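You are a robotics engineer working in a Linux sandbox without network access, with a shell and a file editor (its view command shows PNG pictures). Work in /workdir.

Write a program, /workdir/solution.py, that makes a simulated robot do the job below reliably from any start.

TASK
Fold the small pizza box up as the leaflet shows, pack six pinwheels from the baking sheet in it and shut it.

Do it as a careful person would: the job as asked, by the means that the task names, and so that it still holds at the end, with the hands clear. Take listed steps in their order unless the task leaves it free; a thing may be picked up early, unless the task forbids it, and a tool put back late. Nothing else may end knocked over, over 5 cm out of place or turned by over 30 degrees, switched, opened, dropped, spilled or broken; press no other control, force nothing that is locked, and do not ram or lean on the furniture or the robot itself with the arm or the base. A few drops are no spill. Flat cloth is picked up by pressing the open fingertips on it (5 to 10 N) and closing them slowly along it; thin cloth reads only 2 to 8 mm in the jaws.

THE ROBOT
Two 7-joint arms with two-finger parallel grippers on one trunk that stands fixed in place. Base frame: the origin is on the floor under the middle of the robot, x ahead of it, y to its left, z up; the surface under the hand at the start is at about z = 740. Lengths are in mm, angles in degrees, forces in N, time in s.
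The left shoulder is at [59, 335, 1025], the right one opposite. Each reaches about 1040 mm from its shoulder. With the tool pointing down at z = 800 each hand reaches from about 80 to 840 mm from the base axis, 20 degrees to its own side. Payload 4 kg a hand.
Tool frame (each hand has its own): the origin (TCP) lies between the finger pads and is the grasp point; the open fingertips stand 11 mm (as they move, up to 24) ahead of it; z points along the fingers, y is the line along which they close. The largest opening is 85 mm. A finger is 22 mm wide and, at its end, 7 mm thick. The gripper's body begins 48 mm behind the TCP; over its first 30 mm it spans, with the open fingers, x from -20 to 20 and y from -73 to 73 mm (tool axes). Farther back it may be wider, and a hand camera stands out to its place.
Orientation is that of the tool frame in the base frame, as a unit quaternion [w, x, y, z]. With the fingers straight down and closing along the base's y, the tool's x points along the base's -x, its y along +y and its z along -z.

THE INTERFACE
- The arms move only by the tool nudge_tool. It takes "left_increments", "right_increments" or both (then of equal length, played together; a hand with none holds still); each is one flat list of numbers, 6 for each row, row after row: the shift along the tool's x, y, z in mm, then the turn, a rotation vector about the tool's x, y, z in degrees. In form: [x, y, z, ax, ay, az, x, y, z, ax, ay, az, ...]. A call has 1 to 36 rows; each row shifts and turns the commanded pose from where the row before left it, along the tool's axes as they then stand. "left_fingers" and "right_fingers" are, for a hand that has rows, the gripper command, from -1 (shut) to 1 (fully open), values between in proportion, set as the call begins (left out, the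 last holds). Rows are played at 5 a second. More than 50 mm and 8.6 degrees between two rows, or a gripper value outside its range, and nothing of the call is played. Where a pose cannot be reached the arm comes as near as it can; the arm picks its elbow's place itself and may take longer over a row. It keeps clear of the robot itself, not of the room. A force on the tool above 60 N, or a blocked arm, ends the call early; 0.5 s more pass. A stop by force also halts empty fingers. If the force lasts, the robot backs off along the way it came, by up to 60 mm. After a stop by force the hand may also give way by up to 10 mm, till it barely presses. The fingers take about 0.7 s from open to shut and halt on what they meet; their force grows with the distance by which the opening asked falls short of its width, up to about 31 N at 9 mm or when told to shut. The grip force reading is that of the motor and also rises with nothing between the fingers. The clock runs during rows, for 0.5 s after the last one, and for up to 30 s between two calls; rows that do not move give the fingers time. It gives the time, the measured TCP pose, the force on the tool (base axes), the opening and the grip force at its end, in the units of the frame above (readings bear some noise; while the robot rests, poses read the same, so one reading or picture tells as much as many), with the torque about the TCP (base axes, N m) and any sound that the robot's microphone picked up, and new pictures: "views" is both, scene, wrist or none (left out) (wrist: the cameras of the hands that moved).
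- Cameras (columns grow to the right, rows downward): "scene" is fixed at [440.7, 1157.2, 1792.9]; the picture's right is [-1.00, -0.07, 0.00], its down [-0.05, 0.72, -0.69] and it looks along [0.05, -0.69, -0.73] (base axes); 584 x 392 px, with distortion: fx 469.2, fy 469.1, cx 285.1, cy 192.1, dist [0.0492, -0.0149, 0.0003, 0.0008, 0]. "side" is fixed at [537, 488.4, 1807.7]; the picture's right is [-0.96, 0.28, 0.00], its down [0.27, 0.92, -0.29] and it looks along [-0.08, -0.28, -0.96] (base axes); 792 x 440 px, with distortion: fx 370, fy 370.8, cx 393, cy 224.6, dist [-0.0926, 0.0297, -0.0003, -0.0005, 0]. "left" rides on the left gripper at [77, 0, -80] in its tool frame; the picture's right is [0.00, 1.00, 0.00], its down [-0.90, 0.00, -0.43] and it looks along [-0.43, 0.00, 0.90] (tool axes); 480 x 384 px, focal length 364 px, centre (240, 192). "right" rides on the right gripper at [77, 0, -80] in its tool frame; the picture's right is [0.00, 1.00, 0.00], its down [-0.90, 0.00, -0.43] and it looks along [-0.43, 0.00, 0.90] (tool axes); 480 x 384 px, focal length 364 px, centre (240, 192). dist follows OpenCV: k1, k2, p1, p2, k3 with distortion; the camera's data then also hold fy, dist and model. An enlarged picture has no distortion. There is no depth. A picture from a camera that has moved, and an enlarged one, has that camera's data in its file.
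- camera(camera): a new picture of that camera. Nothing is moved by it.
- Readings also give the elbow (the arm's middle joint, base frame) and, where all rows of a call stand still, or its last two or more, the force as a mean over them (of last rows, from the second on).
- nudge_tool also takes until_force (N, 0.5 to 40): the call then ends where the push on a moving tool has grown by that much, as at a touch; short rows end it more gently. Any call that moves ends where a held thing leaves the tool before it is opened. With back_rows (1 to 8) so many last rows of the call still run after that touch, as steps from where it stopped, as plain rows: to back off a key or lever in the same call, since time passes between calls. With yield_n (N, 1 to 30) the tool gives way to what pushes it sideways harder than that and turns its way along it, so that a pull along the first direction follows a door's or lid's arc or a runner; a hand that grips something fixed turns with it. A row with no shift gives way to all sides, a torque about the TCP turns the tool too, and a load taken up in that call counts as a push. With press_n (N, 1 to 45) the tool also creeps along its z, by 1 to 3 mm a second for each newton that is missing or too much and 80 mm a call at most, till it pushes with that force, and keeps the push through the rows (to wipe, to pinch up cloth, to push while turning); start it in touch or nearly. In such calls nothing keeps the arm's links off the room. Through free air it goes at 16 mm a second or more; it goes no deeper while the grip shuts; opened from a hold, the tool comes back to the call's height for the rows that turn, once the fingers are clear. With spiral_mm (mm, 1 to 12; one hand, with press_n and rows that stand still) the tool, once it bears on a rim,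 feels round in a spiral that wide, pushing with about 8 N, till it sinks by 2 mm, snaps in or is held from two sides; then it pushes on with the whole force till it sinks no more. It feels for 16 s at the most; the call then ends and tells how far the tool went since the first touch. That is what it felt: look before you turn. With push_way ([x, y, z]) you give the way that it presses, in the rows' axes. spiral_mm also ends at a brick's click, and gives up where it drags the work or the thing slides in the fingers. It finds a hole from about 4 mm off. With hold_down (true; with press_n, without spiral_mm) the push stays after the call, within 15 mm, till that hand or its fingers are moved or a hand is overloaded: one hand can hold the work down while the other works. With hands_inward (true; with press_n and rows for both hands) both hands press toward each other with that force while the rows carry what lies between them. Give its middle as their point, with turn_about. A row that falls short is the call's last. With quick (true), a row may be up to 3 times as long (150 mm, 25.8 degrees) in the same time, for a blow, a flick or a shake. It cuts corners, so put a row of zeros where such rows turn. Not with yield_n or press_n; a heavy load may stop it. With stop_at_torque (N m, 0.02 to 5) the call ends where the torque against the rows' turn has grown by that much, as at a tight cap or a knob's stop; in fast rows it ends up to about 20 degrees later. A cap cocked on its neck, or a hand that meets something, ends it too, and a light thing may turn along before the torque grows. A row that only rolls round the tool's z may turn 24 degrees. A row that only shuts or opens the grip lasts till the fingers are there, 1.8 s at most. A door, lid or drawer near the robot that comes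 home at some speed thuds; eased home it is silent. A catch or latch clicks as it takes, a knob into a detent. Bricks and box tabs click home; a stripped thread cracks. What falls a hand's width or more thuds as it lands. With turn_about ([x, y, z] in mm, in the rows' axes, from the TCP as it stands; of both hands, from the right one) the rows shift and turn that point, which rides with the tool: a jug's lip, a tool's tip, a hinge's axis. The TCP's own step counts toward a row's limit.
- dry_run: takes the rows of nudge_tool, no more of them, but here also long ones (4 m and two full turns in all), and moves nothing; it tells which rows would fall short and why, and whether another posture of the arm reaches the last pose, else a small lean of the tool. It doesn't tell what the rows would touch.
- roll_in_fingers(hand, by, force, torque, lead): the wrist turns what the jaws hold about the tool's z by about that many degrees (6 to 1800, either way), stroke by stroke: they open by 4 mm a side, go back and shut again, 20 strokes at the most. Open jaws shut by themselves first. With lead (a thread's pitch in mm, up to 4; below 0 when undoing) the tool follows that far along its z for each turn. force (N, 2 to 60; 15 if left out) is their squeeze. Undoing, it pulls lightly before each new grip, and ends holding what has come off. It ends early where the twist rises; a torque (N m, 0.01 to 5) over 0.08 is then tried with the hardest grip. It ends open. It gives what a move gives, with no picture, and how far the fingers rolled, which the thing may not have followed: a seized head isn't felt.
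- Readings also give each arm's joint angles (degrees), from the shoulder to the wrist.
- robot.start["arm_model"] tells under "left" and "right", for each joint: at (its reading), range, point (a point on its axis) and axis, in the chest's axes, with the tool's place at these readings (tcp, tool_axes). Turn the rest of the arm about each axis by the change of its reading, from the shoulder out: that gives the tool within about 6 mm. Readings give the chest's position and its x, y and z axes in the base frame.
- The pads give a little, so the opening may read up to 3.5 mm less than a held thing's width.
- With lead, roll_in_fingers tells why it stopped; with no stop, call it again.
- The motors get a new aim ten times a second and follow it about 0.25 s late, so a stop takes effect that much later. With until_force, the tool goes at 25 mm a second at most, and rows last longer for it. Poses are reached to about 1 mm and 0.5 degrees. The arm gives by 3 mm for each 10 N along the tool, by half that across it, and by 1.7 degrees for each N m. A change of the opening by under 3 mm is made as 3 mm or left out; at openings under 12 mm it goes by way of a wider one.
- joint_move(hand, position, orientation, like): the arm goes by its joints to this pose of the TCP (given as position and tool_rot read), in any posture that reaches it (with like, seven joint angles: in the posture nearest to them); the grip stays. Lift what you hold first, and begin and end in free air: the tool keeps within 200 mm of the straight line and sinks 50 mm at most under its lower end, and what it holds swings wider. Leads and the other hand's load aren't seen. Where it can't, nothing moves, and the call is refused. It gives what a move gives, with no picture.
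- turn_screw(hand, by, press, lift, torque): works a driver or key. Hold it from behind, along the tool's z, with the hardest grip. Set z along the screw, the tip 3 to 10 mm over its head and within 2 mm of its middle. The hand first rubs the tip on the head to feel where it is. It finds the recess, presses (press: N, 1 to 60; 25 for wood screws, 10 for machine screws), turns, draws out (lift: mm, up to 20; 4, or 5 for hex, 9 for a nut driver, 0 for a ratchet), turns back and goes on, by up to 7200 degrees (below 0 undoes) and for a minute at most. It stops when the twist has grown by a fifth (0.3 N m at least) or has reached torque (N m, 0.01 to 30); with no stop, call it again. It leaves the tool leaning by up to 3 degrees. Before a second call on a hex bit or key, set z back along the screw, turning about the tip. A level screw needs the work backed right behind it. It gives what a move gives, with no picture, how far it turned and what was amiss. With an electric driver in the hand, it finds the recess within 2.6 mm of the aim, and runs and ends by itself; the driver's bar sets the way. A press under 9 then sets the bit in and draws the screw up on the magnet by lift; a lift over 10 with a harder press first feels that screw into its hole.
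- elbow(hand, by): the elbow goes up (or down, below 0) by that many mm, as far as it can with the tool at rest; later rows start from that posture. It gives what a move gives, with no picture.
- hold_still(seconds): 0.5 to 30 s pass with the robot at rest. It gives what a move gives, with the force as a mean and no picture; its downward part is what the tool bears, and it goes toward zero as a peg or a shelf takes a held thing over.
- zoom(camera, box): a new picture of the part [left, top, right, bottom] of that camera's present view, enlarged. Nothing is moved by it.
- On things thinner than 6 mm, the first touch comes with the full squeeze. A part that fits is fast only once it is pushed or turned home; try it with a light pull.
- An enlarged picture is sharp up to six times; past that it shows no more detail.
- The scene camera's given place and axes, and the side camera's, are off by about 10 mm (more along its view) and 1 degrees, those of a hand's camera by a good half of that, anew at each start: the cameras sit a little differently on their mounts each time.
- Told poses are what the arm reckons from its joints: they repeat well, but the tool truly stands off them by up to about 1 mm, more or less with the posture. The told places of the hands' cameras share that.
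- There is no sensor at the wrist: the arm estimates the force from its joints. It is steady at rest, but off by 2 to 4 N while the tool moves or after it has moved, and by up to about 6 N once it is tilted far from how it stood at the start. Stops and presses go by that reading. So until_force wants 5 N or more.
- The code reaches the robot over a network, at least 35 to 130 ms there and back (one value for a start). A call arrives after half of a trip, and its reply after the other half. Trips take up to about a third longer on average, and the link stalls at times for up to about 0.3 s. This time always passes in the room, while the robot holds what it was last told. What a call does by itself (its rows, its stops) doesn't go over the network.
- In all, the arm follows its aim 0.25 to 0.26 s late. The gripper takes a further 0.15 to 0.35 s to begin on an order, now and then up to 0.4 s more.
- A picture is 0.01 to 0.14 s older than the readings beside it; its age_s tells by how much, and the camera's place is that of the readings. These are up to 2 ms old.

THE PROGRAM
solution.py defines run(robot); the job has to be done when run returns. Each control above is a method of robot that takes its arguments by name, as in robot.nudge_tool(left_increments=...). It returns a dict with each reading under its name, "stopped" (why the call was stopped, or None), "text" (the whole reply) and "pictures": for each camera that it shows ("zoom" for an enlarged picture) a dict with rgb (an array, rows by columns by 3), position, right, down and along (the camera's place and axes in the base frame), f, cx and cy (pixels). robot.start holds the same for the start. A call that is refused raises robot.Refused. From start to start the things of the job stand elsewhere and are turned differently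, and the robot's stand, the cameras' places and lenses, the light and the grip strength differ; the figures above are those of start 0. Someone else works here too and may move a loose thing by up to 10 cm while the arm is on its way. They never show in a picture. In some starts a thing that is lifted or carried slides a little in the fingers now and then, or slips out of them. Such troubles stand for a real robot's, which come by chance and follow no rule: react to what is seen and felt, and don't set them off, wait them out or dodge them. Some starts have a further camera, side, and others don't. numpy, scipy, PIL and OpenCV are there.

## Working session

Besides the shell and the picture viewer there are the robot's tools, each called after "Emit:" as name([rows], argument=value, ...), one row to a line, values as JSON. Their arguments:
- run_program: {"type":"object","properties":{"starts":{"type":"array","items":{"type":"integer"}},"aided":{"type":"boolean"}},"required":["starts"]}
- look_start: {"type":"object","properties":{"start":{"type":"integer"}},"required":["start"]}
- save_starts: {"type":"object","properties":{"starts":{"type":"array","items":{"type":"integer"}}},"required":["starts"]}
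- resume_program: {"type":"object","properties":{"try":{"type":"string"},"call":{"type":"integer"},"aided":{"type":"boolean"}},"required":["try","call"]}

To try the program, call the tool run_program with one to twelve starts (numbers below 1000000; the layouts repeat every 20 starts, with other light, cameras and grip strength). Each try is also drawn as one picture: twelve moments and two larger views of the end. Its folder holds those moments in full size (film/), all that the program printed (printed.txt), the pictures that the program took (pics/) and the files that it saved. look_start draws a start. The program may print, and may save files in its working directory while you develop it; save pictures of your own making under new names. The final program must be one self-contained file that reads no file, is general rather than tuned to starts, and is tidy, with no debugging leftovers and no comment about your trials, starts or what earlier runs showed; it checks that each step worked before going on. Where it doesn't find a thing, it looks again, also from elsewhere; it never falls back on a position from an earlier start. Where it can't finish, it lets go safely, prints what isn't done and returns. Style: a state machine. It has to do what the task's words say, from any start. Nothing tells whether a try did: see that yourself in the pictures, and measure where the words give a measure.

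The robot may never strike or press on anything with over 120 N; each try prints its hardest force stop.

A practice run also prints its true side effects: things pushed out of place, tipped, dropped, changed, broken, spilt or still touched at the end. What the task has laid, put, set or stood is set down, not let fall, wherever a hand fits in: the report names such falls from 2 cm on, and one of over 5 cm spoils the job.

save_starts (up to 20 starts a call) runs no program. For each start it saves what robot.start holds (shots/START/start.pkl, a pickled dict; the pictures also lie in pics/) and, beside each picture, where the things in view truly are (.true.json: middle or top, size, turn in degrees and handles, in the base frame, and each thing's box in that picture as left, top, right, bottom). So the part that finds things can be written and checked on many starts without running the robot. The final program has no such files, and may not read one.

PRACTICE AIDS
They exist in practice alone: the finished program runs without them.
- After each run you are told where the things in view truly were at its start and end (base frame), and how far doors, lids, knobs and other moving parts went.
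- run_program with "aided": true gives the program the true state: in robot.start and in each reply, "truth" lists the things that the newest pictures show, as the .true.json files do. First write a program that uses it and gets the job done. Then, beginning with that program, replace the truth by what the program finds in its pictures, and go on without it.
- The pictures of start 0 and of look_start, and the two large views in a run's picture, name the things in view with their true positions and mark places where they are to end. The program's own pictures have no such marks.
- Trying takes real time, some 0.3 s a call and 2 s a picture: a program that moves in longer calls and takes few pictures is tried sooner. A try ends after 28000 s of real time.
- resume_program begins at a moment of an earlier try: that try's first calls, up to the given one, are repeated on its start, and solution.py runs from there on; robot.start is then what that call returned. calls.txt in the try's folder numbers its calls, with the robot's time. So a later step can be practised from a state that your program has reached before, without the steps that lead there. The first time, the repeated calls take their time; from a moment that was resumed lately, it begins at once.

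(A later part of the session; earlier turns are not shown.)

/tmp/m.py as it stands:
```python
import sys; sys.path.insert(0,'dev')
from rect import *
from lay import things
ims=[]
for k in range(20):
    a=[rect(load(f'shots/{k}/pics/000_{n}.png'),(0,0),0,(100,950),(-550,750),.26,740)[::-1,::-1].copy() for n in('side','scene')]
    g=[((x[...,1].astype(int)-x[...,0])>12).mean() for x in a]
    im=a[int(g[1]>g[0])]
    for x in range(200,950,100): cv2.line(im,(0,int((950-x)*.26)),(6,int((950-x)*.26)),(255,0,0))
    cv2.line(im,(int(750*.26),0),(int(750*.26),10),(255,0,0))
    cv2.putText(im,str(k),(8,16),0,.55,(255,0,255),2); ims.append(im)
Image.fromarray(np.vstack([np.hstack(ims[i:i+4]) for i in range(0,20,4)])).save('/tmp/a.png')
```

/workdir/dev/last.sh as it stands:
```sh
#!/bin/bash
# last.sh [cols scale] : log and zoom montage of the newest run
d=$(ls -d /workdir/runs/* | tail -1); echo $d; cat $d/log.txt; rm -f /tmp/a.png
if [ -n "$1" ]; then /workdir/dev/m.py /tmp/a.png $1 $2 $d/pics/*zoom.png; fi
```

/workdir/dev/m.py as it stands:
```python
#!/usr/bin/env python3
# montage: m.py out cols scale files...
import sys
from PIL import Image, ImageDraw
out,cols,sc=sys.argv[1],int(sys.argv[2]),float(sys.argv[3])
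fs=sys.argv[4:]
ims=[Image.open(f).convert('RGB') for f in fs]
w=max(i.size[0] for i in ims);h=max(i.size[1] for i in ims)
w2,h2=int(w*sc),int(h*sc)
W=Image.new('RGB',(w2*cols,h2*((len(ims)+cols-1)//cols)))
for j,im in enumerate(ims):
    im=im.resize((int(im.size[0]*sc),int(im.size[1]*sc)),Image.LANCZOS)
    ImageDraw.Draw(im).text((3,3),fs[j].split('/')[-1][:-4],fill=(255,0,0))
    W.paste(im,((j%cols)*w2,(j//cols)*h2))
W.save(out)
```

Emit:
run_program(starts=[10], aided=true)

```text
start 10: the program ran to its end; ended at 293 s after 156 calls; force stops 0; side effects: none; picture: runs/048_start10/film.png
truly, at the start (base frame, mm): small pizza box middle [487.0, 183.0, 741.0], turned 28.0 degrees; pinwheel middle [350.0, -148.0, 755.0], turned 4.0 degrees; small pizza box inside top [486.0, 184.0, 743.0], turned 28.0 degrees; pinwheel middle [416.0, -294.0, 755.0], turned 69.0 degrees; pinwheel middle [454.0, -189.0, 755.0], turned 15.0 degrees; pinwheel middle [421.0, -116.0, 755.0], turned 122.0 degrees; pinwheel middle [487.0, -262.0, 755.0], turned 125.0 degrees; pinwheel middle [383.0, -221.0, 755.0], turned -152.0 degrees; small pizza box front wall middle [547.0, 72.0, 741.0], turned to -0.0 degrees (shut 90.0, open 0.0); small pizza box wall top middle [560.0, 47.0, 741.0], turned to -0.0 degrees (shut 90.0, open 0.0); small pizza box inner wall middle [573.0, 23.0, 741.0], turned to 0.0 degrees (shut 90.0, open 0.0); baking sheet middle [418.0, -205.0, 744.0], turned 24.0 degrees; small pizza box left front ear middle [441.0, 13.0, 741.0], turned to -0.0 degrees (shut 90.0, open 0.0); small pizza box right front ear middle [654.0, 128.0, 741.0], turned to -0.0 degrees (shut 90.0, open 0.0); small pizza box left side middle [380.0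, 125.0, 741.0], turned to 0.0 degrees (shut 90.0, open 0.0); pizza box leaflet middle [799.0, 135.0, 873.0], turned -87.0 degrees
truly, at the end (base frame, mm): small pizza box middle [465.0, 184.0, 742.0], turned 25.0 degrees; pinwheel middle [350.0, -148.0, 755.0], turned 4.0 degrees; small pizza box inside top [465.0, 186.0, 743.0], turned 25.0 degrees; pinwheel middle [416.0, -294.0, 755.0], turned 69.0 degrees; pinwheel middle [454.0, -189.0, 755.0], turned 15.0 degrees; pinwheel middle [421.0, -116.0, 755.0], turned 122.0 degrees; pinwheel middle [487.0, -262.0, 755.0], turned 125.0 degrees; pinwheel middle [383.0, -221.0, 755.0], turned -152.0 degrees; small pizza box back wall middle [412.0, 299.0, 741.0], turned to -0.0 degrees (shut 90.0, open 0.0); small pizza box left back ear middle [303.0, 247.0, 742.0], turned to 0.0 degrees (shut 90.0, open 0.0); small pizza box right back ear middle [523.0, 349.0, 742.0], turned to 0.0 degrees (shut 90.0, open 0.0); small pizza box left side middle [355.0, 133.0, 742.0], turned to 0.0 degrees (shut 90.0, open 0.0); small pizza box right side middle [575.0, 235.0, 742.0], turned to 0.0 degrees (shut 90.0, open 0.0); baking sheet middle [418.0, -205.0, 744.0], turned 24.0 degrees; small pizza box lid middle [362.0, 409.0, 741.0], turned to 0.0 degrees (shut 90.0, open 0.0); small pizza box front wall middle [518.0, 69.0, 742.0], turned to 0.0 degrees (shut 90.0, open 0.0)
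truly, parts that move: small pizza box front wall turns from 90 (shut) to 0 (open) degrees: -0 at the start, -0 to -0 on the way, 0 at the end; small pizza box wall top turns from 90 (shut) to 0 (open) degrees: -0 at the start, -0 to -0 on the way, -0 at the end; small pizza box inner wall turns from 90 (shut) to 0 (open) degrees: 0 at the start, 0 to 0 on the way, 0 at the end; small pizza box left front ear turns from 90 (shut) to 0 (open) degrees: -0 at the start, -0 to -0 on the way, -0 at the end; small pizza box right front ear turns from 90 (shut) to 0 (open) degrees: -0 at the start, -0 to -0 on the way, -0 at the end; small pizza box left side turns from 90 (shut) to 0 (open) degrees: 0 at the start, 0 to 0 on the way, 0 at the end; small pizza box right side turns from 90 (shut) to 0 (open) degrees: 0 at the start, 0 to 0 on the way, 0 at the end; small pizza box back wall turns from 90 (shut) to 0 (open) degrees: -0 at the start, -0 to -0 on the way, -0 at the end
```

```bash
cd /workdir; dev/last.sh
```

```text
/workdir/runs/048_start10
== find_blank call 0 t0 real0
 cal left [-2.1   3.27  7.83  0.75  0.07  0.3   0.04] 487.5 182.1 28.3 d(1 -1 0)
== place_blank call 16 t23 real20
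 v5 c19 l 0.91 0.38 486.2 184.9 28.3 d(-1 2 0)
 v6 c27 l 0.96 0.30 477.1 185.5 26.8 d(0 2 -0)
 v7 c35 l 0.97 0.29 472.7 186.4 26.0 d(-0 2 0)
 v8 c43 l 0.97 0.29 471.0 186.1 25.8 d(-0 2 -0)
place_blank: the blank would not slide
== place_blank call 51 t93 real96
 v9 c54 l 0.97 0.30 471.1 186.1 25.8 d(0 2 -0)
 v10 c62 l 0.97 0.30 470.0 186.2 25.7 d(0 2 -0)
 v11 c70 l 0.97 0.30 469.7 186.4 25.6 d(-0 2 -0)
 v12 c78 l 0.97 0.30 469.5 186.5 25.6 d(0 3 -0)
place_blank: the blank would not slide
== place_blank call 86 t160 real168
 v13 c89 l 0.97 0.30 469.1 186.6 25.5 d(0 3 0)
 v14 c97 l 0.97 0.29 468.2 186.5 25.3 d(0 3 0)
 v15 c105 l 0.97 0.30 467.1 186.4 25.2 d(0 2 0)
 v16 c113 l 0.97 0.30 467.1 186.9 25.2 d(0 3 0)
place_blank: the blank would not slide
== place_blank call 121 t227 real241
 v17 c124 l 0.97 0.30 466.2 186.7 25.0 d(0 3 0)
 v18 c132 l 0.97 0.30 466.1 186.7 25.0 d(0 3 0)
 v19 c140 l 0.97 0.30 466.1 186.5 24.9 d(0 3 -0)
 v20 c148 l 0.97 0.30 465.3 186.6 24.8 d(0 3 -0)
place_blank: the blank would not slide
Not done: place blank and the steps after it.
end call 156 t293 real314
```

```bash
cd /workdir; ls; wc -l src/*.py dev/*.py
```

```text
dev
pics
runs
shots
solution.py
src
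start0
   195 src/p0_head.py
   260 src/p1_vision.py
    47 src/p1b_table.py
   223 src/p2_hands.py
   246 src/p3_fold.py
   285 src/p4_job.py
    12 dev/build.py
   311 dev/close047.py
    49 dev/kin.py
    15 dev/lay.py
    72 dev/lib0.py
   293 dev/lib1.py
    15 dev/m.py
    54 dev/reach.py
    17 dev/rect.py
    14 dev/vis.py
    80 dev/wrap.py
  2188 total
```

```bash
cd /workdir; cat src/p0_head.py src/p1_vision.py src/p1b_table.py
```

```text
"""Fold the small pizza box, pack six pinwheels in it and shut it.

Lengths are in mm, angles in degrees.  The box frame has its origin on the
table under the middle of the box's floor; u points away from the robot, v
toward the lid and z up.  A hand's attitude is (lean toward u, lean toward v,
roll); at roll 0 its camera is on the robot's side and its jaws close along v.
A pose is a point followed by an attitude.
"""
import math
import re
from dataclasses import dataclass, field, replace

import cv2
import numpy as np
from scipy.spatial.transform import Rotation

LEFT, RIGHT = "left", "right"
NEAR, FAR = -1, 1                 # the two sides of the box, as signs of u
TABLE_Z = 740.0


class Trouble(Exception):
    """A step did not turn out as it should."""


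# ---------------------------------------------------------------- geometry

def vec(*values):
    return np.array(values, float)


def sin(angle):
    return math.sin(math.radians(angle))


def cos(angle):
    return math.cos(math.radians(angle))


def unit(v):
    return v / np.linalg.norm(v, axis=-1, keepdims=True)


def about_z(angle):
    return np.array([[cos(angle), -sin(angle), 0], [sin(angle), cos(angle), 0], [0, 0, 1]])


def turned(rotation_vector):
    return cv2.Rodrigues(np.radians(np.asarray(rotation_vector, float)))[0]


def wrapped(angle):
    return (angle + 180) % 360 - 180


def heading(angle):
    """The direction that rises from +v by this angle."""
    return vec(0, cos(angle), sin(angle))


U, V, UP = np.eye(3)


@dataclass(frozen=True)
class Frame:
    """An upright frame that stands on the table."""
    x: float = 0.0
    y: float = 0.0
    yaw: float = 0.0
    z: float = TABLE_Z

    def world(self, points):
        return np.asarray(points, float) @ about_z(self.yaw).T + vec(self.x, self.y, self.z)

    def local(self, points):
        return (np.asarray(points, float) - vec(self.x, self.y, self.z)) @ about_z(self.yaw)

    def offset(self, other):
        """How far apart two placings of the box are, at its walls."""
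        return math.hypot(self.x - other.x, self.y - other.y) + 2 * abs(wrapped(self.yaw - other.yaw))


# ---------------------------------------------------------------- the blank

HALF_CARD = 1.5
SIDE_HINGE, SIDE_HEIGHT, EAR_HINGE = 96.5, 49.6, 98.2
FRONT_HINGE, TOP_HINGE, INNER_HINGE, INNER_EDGE = -101.6, -150.7, -157.3, -204.0
BACK_HINGE, LID_HINGE, FLAP_HINGE, WING_HINGE = 101.4, 150.5, 343.5, 92.7
WALL_HEIGHT, LID_LENGTH = LID_HINGE - BACK_HINGE, FLAP_HINGE - LID_HINGE
DOUBLE_WALL = -98.3               # middle of the locked front wall


@dataclass(frozen=True)
class Panel:
    """A piece of the blank as it lies flat: its hinge, its outline and its cut edges."""
    parent: str
    hinge: tuple
    outward: tuple
    outline: list
    cuts: list


def side_name(su):
    return "near side" if su == NEAR else "far side"


def ear_name(su, sv):
    return ("near " if su == NEAR else "far ") + ("front ear" if sv < 0 else "back ear")


def wing_name(su):
    return "near wing" if su == NEAR else "far wing"


def make_blank():
    def across(parent, hinge, sv, edge, cut_end=False):
        other = [(-u, v) for u, v in reversed(edge)]
        cuts = [edge + other] if cut_end else [edge, other]
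        return Panel(parent, (0, hinge), (0, sv), edge + other, cuts)

    panels = {
        "floor": Panel("", (0, 0), (0, 1), [(su * SIDE_HINGE, v) for su, v in (
            (1, FRONT_HINGE), (1, BACK_HINGE), (-1, BACK_HINGE), (-1, FRONT_HINGE))], []),
        "front wall": across("floor", FRONT_HINGE, -1, [(98.7, FRONT_HINGE), (98.7, TOP_HINGE)]),
        "wall top": across("front wall", TOP_HINGE, -1, [(94, TOP_HINGE), (94, INNER_HINGE)]),
        "inner wall": across("wall top", INNER_HINGE, -1, [
            (94, INNER_HINGE), (91, INNER_EDGE), (71, INNER_EDGE), (69, -207), (38.5, -207),
            (36.5, INNER_EDGE)], True),
        "back wall": across("floor", BACK_HINGE, 1, [(97.2, BACK_HINGE), (97.2, LID_HINGE)]),
        "lid": Panel("back wall", (0, LID_HINGE), (0, 1), [(su * WING_HINGE, v) for su, v in (
            (1, LID_HINGE), (1, FLAP_HINGE), (-1, FLAP_HINGE), (-1, LID_HINGE))], []),
        "flap": across("lid", FLAP_HINGE, 1, [(87.5, FLAP_HINGE), (76.3, 384)], True),
    }
    edge = SIDE_HINGE + SIDE_HEIGHT
    ears = {sv: [(u, sv * v) for u, v in ((100.5, EAR_HINGE), (100.5, end), (134.5, end), (145, end - 20),
                                          (145, EAR_HINGE))] for sv, end in ((-1, 156.5), (1, 152.5))}
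    wing = [(WING_HINGE, 155), (101.2, 157.5), (109.2, 162.5), (117, 171.2), (125.2, 183.7), (134.7, 202),
            (134.7, 320), (WING_HINGE, 337)]
    for su in (NEAR, FAR):
        def mirrored(points):
            return [(su * u, v) for u, v in points]
        side = mirrored([(SIDE_HINGE, -EAR_HINGE), (edge, -EAR_HINGE), (edge, EAR_HINGE),
                         (SIDE_HINGE, EAR_HINGE)])
        panels[side_name(su)] = Panel("floor", (su * SIDE_HINGE, 0), (su, 0), side, [side[1:3]])
        for sv, ear in ears.items():
            panels[ear_name(su, sv)] = Panel(side_name(su), (0, sv * EAR_HINGE), (0, sv),
                                             mirrored(ear), [mirrored(ear)])
        panels[wing_name(su)] = Panel("lid", (su * WING_HINGE, 0), (su, 0), mirrored(wing), [mirrored(wing)])
    return panels


BLANK = make_blank()


def fold(angles):
    """For each panel, the rotation and shift that take it from flat to its place in the box frame."""
    placed = {"": (np.eye(3), np.zeros(3))}
    for name, panel in BLANK.items():
        rotation, shift = placed[panel.parent]
        if angles.get(name):
            own = turned(angles[name] * vec(panel.outward[1], -panel.outward[0], 0))
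            hinge = vec(*panel.hinge, HALF_CARD)
            rotation, shift = rotation @ own, shift + rotation @ (hinge - own @ hinge)
        placed[name] = rotation, shift
    return placed


def inside(points, polygon):
    """Which of the 2-d points lie in the polygon."""
    a = np.asarray(polygon, float)
    b = np.roll(a, -1, axis=0)
    x, y = points[:, :1], points[:, 1:2]
    crossing = a[:, 0] + (y - a[:, 1]) * (b[:, 0] - a[:, 0]) / (b[:, 1] - a[:, 1] + 1e-9)
    return (((a[:, 1] > y) != (b[:, 1] > y)) & (x < crossing)).sum(axis=1) % 2 == 1


def sample_edges(spacing=5.0):
    """Points along the cut edges of the flat blank: panel, point and outward direction."""
    names, points, normals = [], [], []
    for name, panel in BLANK.items():
        for cut in panel.cuts:
            for a, b in zip(np.array(cut[:-1], float), np.array(cut[1:], float)):
                count = int(np.linalg.norm(b - a) / spacing)
                normal = unit(vec(b[1] - a[1], a[0] - b[0]))
                if inside(((a + b) / 2 + normal / 2)[None], panel.outline)[0]:
                    normal = -normal
                for k in range(count):
                    names.append(name)
                    points.append((*(a + (b - a) * (k + 1) / (count + 1)), HALF_CARD))
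                    normals.append((*normal, 0))
    return np.array(names), np.array(points), np.array(normals)


EDGE_PANEL, EDGE_POINT, EDGE_NORMAL = sample_edges()
EDGES_OF = {name: np.flatnonzero(EDGE_PANEL == name) for name in BLANK}


# ---------------------------------------------------------------- seeing the box

def sample_folds(spacing=6.0):
    """Points along the creases of the flat blank: panel, point and the crease's direction."""
    names, points, tangents = [], [], []
    for name, panel in BLANK.items():
        if panel.parent:
            a, b = vec(*panel.outline[0], HALF_CARD), vec(*panel.outline[-1], HALF_CARD)
            count = int(np.linalg.norm(b - a) / spacing)
            names += [name] * count
            points += [a + (b - a) * (k + 1) / (count + 1) for k in range(count)]
            tangents += [unit(b - a)] * count
    return np.array(names), np.array(points), np.array(tangents)


FOLD_PANEL, FOLD_POINT, FOLD_TANGENT = sample_folds()
PANEL_NUMBER = {name: k for k, name in enumerate(BLANK)}
EDGE_NUMBER = np.array([PANEL_NUMBER[name] for name in EDGE_PANEL])
FOLD_NUMBER = np.array([PANEL_NUMBER[name] for name in FOLD_PANEL])


@dataclass(frozen=True)
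class Box:
    """Where the box stands and how far each of its panels is folded."""
    frame: Frame
    angles: dict = field(default_factory=dict)

    def having(self, angles):
        return Box(self.frame, {**self.angles, **angles})

    def angle(self, name):
        return self.angles.get(name, 0.0)

    def placings(self):
        """Rotations and shifts that take each flat panel to its place in the base frame."""
        placed = fold(self.angles)
        return (np.array([about_z(self.frame.yaw) @ placed[name][0] for name in BLANK]),
                self.frame.world([placed[name][1] for name in BLANK]))


def rotate_each(rotations, vectors):
    return np.einsum("nij,nj->ni", rotations, vectors)


def first_hit(placings, eye, targets):
    """How far, as a share of the way to each target, the ray from the eye runs till it meets card."""
    nearest = np.full(len(targets), np.inf)
    for panel, rotation, shift in zip(BLANK.values(), *placings):
        start, rays = (eye - shift) @ rotation, (targets - eye) @ rotation
        share = (HALF_CARD - start[2]) / (rays[:, 2] + 1e-9)
        met = (share > 0) & inside(start[:2] + share[:, None] * rays[:, :2], panel.outline)
        nearest[met] = np.minimum(nearest[met], share[met])
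    return nearest


def read(image, pixels):
    """The image's values at these pixel positions, and 0 outside it."""
    flat = np.clip(pixels.reshape(-1, 2) - 0.5, -9, 9999).astype(np.float32)
    grid = np.resize(flat, (len(flat) // 1024 + 1, 1024, 2))
    values = cv2.remap(image, grid, None, cv2.INTER_LINEAR)
    return values.reshape(-1, *image.shape[2:])[:len(flat)].reshape(*pixels.shape[:-1], *image.shape[2:])


class View:
    """A hand camera's picture.

    `error` is the camera's calibration, shared by all its pictures: a shift and
    a turn in its own axes, and how many pixels bright things bloom.
    `robot` lists balls (middle, radius) that cover the arms.
    """

    def __init__(self, picture, error, robot):
        self.error = error
        self.position = np.asarray(picture["position"], float)
        self.axes = unit(np.array([picture[k] for k in ("right", "down", "along")], float))
        self.focal, self.centre = picture["f"], vec(picture["cx"], picture["cy"])
        self.rgb = cv2.GaussianBlur(np.asarray(picture["rgb"], np.float32), (0, 0), 0.6)
        self.white = self.rgb.min(axis=2)
        self.clear = np.zeros_like(self.white)
        self.clear[4:-4, 4:-4] = 1
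        for middle, radius in robot:
            depth = (middle - self.position) @ self.axes[2]
            if depth > max(radius, 20):
                size = self.focal * radius * np.linalg.norm(middle - self.position) / depth ** 2
                cv2.circle(self.clear, np.round(self.project(middle)).astype(int).tolist(), int(size), 0, -1)

    @property
    def eye(self):
        return self.position + self.error[:3] @ self.axes

    def project(self, points):
        seen = (points - self.eye) @ (turned(self.error[3:6]).T @ self.axes).T
        return self.centre + self.focal * seen[..., :2] / np.maximum(seen[..., 2:], 1.0)

    def ground(self, pixels, z):
        """Where the rays through these pixels reach the height z."""
        flat = (np.asarray(pixels, float) - self.centre) / self.focal
        rays = np.concatenate([flat, np.ones_like(flat[..., :1])], -1) @ turned(self.error[3:6]).T @ self.axes
        return self.eye + rays * (z - self.eye[2]) / np.minimum(rays[..., 2:], -1e-3)

    def shows(self, pixels):
        return read(self.clear, pixels) > 0.99


@dataclass
class Contour:
    """Points of the box at which a picture should step from bright card to something darker."""
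    panel: np.ndarray             # number of the panel
    flat: np.ndarray              # the point on the flat blank
    point: np.ndarray             # the point in the base frame
    outward: np.ndarray           # square to the edge and to the line of sight

    def __getitem__(self, chosen):
        return Contour(self.panel[chosen], self.flat[chosen], self.point[chosen], self.outward[chosen])

    def moved(self, placings):
        return rotate_each(placings[0][self.panel], self.flat) + placings[1][self.panel]


def contour(box, eye):
    """The cut edges that show from the eye, and the creases that stand out against the table."""
    placings = rotations, shifts = box.placings()
    turn = rotations[EDGE_NUMBER]
    rays = unit(rotate_each(turn, EDGE_POINT) + shifts[EDGE_NUMBER] - eye)
    facing = np.sum(turn[:, :, 2] * rays, axis=1)
    outward = unit(np.cross(rotate_each(turn, np.cross(EDGE_NORMAL, UP)), rays))
    outward *= np.sign(np.sum(outward * rotate_each(turn, EDGE_NORMAL), axis=1))[:, None]
    flat = EDGE_POINT - HALF_CARD * np.sign(facing)[:, None] * UP
    cuts = Contour(EDGE_NUMBER, flat, rotate_each(turn, flat) + shifts[EDGE_NUMBER], outward)
    parts = [cuts[(abs(facing) > 0.1) & (first_hit(placings, eye, cuts.point) > 0.995)]]
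    turn = rotations[FOLD_NUMBER]
    middle = rotate_each(turn, FOLD_POINT) + shifts[FOLD_NUMBER]
    across = unit(np.cross(rotate_each(turn, FOLD_TANGENT), middle - eye))
    for outward in (across, -across):
        flat = FOLD_POINT + HALF_CARD * np.einsum("nji,nj->ni", turn, outward)
        folds = Contour(FOLD_NUMBER, flat, middle + HALF_CARD * outward, outward)
        parts.append(folds[np.isinf(first_hit(placings, eye, middle + outward))
                           & np.isinf(first_hit(placings, eye, middle + 7 * outward))
                           & np.isfinite(first_hit(placings, eye, middle - 3 * outward))])
    return Contour(*(np.concatenate([getattr(part, k) for part in parts])
                     for k in ("panel", "flat", "point", "outward")))


def contrast(bright, dark):
    return (bright - dark) / (bright + dark + 20)


def trace(view, box, reach):
    """Seek each contour point's step in the picture, up to `reach` pixels off.

    Gives the points that the picture shows, their directions in it, the
    pixels where the steps are, and whether a step was found.
    """
    edge = contour(box, view.eye)
    pixels = view.project(edge.point)
    normals = unit(view.project(edge.point + edge.outward) - pixels + 1e-9)
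    shown = view.shows(pixels - 3 * normals) & view.shows(pixels + 3 * normals)
    edge, pixels, normals = edge[shown], pixels[shown], normals[shown]
    offsets = np.arange(-reach - 1.5, reach + 1.6, 0.5)
    along = normals[:, ::-1] * vec(1, -1)
    lines = pixels[:, None] + offsets[:, None] * normals[:, None]
    profile = sum(read(view.white, lines + k * along[:, None]) for k in (-2, 0, 2)) / 3
    drop = profile[:, :-4] - profile[:, 4:]
    weighted = drop * np.exp(-0.5 * (offsets[2:-2] / reach) ** 2)
    peak = (drop[:, 1:-1] >= drop[:, :-2]) & (drop[:, 1:-1] > drop[:, 2:])
    rows = np.arange(len(drop))
    best = np.argmax(np.where(peak, weighted[:, 1:-1], -1), axis=1) + 1
    before, at, after = (drop[rows, best + k] for k in (-1, 0, 1))
    shift = offsets[best + 2] + 0.25 * (after - before) / np.maximum(2 * at - before - after, 1e-6)
    found = peak[rows, best - 1] & (contrast(profile[rows, best], profile[rows, best + 4]) > 0.06)
    return edge, normals, pixels + np.where(found, shift, 0)[:, None] * normals, found


@dataclass
class Sighting:
    """A fit of the box to pictures."""
    box: Box
    share: float                  # of the contour points in view, those that lie on a step
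    spread: float                 # how loosely the pictures fix the box's place, mm
    panel_shares: dict            # the same share for each panel with enough points in view

    @property
    def good(self):
        return self.share > 0.6 and self.spread < 0.6


CAMERA_TOLERANCE = vec(6, 6, 8, 0.8, 0.8, 0.8, 0.5)


def fit(views, box, loose=None, cameras=(), reaches=(12, 8, 5, 3, 3, 2)):
    """Fit the box's place, the `loose` angles (name: tolerance) and these cameras' errors."""
    loose = loose or {}
    first = np.concatenate([[box.frame.x, box.frame.y, box.frame.yaw], [box.angle(k) for k in loose], *cameras])
    tolerance = np.concatenate([[100, 100, 30], list(loose.values()), *[CAMERA_TOLERANCE] * len(cameras)])

    def apply(values):
        for error, new in zip(cameras, values[3 + len(loose):].reshape(-1, 7)):
            error[:] = new
        return Box(Frame(*values[:3], box.frame.z), {**box.angles, **dict(zip(loose, values[3:]))})

    def misfit(values):
        placings = apply(values).placings()
        return np.concatenate([
            np.sum((view.project(edge.moved(placings)) - pixels) * normals, axis=1) + view.error[6]
            for view, (edge, normals, pixels, _) in zip(views, traces)])

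    values = first.copy()
    for reach in reaches:
        traces = [trace(view, apply(values), reach) for view in views]
        found = np.concatenate([each[3] for each in traces])
        gaps = misfit(values)
        slopes = np.array([misfit(values + 0.01 * step) - gaps for step in np.eye(len(values))]).T / 0.01
        change = np.zeros(len(values))
        for _ in range(5):
            weight = found / (1 + ((gaps + slopes @ change) / (0.25 * reach)) ** 2)
            stiffness = slopes.T @ (weight[:, None] * slopes) + np.diag(tolerance ** -2.0)
            change = -np.linalg.solve(stiffness, slopes.T @ (weight * gaps) + (values - first) / tolerance ** 2)
        values = values + change
    hit = found & (abs(misfit(values)) < 1.5)
    panel = np.concatenate([each[0].panel for each in traces])
    spread = math.sqrt(np.diag(np.linalg.inv(stiffness))[:3] @ vec(1, 1, 4))
    shares = {name: hit[panel == k].mean() for name, k in PANEL_NUMBER.items() if (panel == k).sum() >= 6}
    return Sighting(apply(values), hit.sum() / max(len(hit), 1), spread, shares)


def search(view, box, span, turn, step=9.0):
    """The best match for the box within `span` mm and `turn` degrees of where it is expected."""
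    edge = contour(box, view.eye)[::3]
    points, outward = box.frame.local(edge.point), edge.outward @ about_z(box.frame.yaw)
    white = cv2.GaussianBlur(view.white, (0, 0), 1.5)
    grid = np.arange(-span, span + 1, step)
    shifts = np.stack(np.meshgrid(grid, grid, [0.0]), -1).reshape(-1, 1, 3)
    best = -np.inf, box
    for yaw in box.frame.yaw + np.arange(-turn, turn + 1, step / 3):
        frame = replace(box.frame, yaw=yaw)
        inner, outer = (view.project(frame.world(points + d * outward) + shifts) for d in (-0.8 * step, 0.8 * step))
        match = np.clip(contrast(read(white, inner), read(white, outer)) / 0.15, -0.5, 1) - 0.4
        score = np.sum(match * (view.shows(inner) & view.shows(outer)), axis=1)
        if score.max() > best[0]:
            dx, dy, _ = shifts[score.argmax(), 0]
            best = score.max(), Box(replace(frame, x=frame.x + dx, y=frame.y + dy), box.angles)
    return best[1]


def scan_angle(views, box, names, angles):
    """The angle of the panel names[0] at which the pictures best show the edges of these panels."""
    numbers = [PANEL_NUMBER[name] for name in names]
    scores = []
    for angle in angles:
        score = 0.0
        for view in views:
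            edge = contour(box.having({names[0]: angle}), view.eye)
            edge = edge[np.isin(edge.panel, numbers)]
            inner, outer = (view.project(edge.point + d * edge.outward) for d in (-2, 2))
            match = np.clip(contrast(read(view.white, inner), read(view.white, outer)) / 0.15, -0.5, 1) - 0.3
            score += np.sum(match * view.shows(inner))
        scores.append(score)
    return float(angles[int(np.argmax(scores))])


# ---------------------------------------------------------------- seeing the table

MAP_CORNER, MAP_SHAPE, MAP_STEP = vec(120, -300), (160, 240), 5.0


def card_colour(view, box):
    """The colour of the box's floor, which is white."""
    u, v = np.meshgrid(np.arange(-85, 86, 10), np.arange(-85, 86, 10))
    pixels = view.project(box.frame.world(np.stack([u, v, np.full_like(u, 3)], -1).reshape(-1, 3)))
    pixels = pixels[view.shows(pixels)]
    return np.median(read(view.rgb, pixels), axis=0) if len(pixels) > 20 else vec(200, 200, 200)


def room_on_table(views, box):
    """A map of the distance to whatever is not bare table, apart from the blank; below 0 inside it."""
    cells = MAP_CORNER + MAP_STEP * np.indices(MAP_SHAPE).reshape(2, -1).T
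    points = np.column_stack([cells, np.full(len(cells), box.frame.z)])
    bare = np.zeros(len(cells), bool)
    for view in views:
        pixels = view.project(points)
        red, green, blue = (read(view.rgb, pixels) / card_colour(view, box)).T
        bare |= view.shows(pixels) & (green > 1.07 * red) & (green > blue) & (green > 0.1)
    bare = cv2.morphologyEx(bare.reshape(MAP_SHAPE).astype(np.uint8), cv2.MORPH_OPEN, np.ones((3, 3)))
    flat = box.frame.local(points)[:, :2]
    blank = np.any([inside(flat, panel.outline) for panel in BLANK.values()], axis=0).reshape(MAP_SHAPE)
    blank = cv2.dilate(blank.astype(np.uint8), np.ones((3, 3)))
    blank[:np.argmax(bare.sum(axis=1) >= 8)] = 0
    free = cv2.morphologyEx(bare | blank, cv2.MORPH_CLOSE, np.ones((3, 3)))
    return MAP_STEP * (cv2.distanceTransform(free, cv2.DIST_L2, 3) - cv2.distanceTransform(1 - free, cv2.DIST_L2, 3))


def place_cost(room, frame):
    """How badly the blank would lie here, for the arms' reach and for the room that the hands need."""
    needs = np.array([(-165, 0, 12), (-146, -150, 5), (-146, 150, 5), (-135, 320, 0), (-80, 384, 5), (80, 384, 10),
                      *[(u, -207, 18) for u in range(-90, 91, 30)], (0, -220, 20), (146, -156, 18),
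                      *[(175, v, 30) for v in range(-160, 161, 40)], *[(150, v, 25) for v in range(200, 341, 35)]])
    cells = (frame.world(needs * vec(1, 1, 0))[:, :2] - MAP_CORNER) / MAP_STEP
    lack = np.maximum(needs[:, 2] - read(room, cells[:, ::-1] + 0.5), 0)
    awkward = ((frame.x - 455) / 30) ** 2 + ((frame.y - 185) / 45) ** 2 + (frame.yaw / 5) ** 2
    return awkward + (lack.max() / 4) ** 2 + np.sum((lack / 12) ** 2)


def best_place(room, z):
    return min((Frame(x, y, yaw, z) for x in range(380, 601, 5) for y in range(80, 331, 10)
                for yaw in range(-12, 13, 3)), key=lambda frame: place_cost(room, frame))
```

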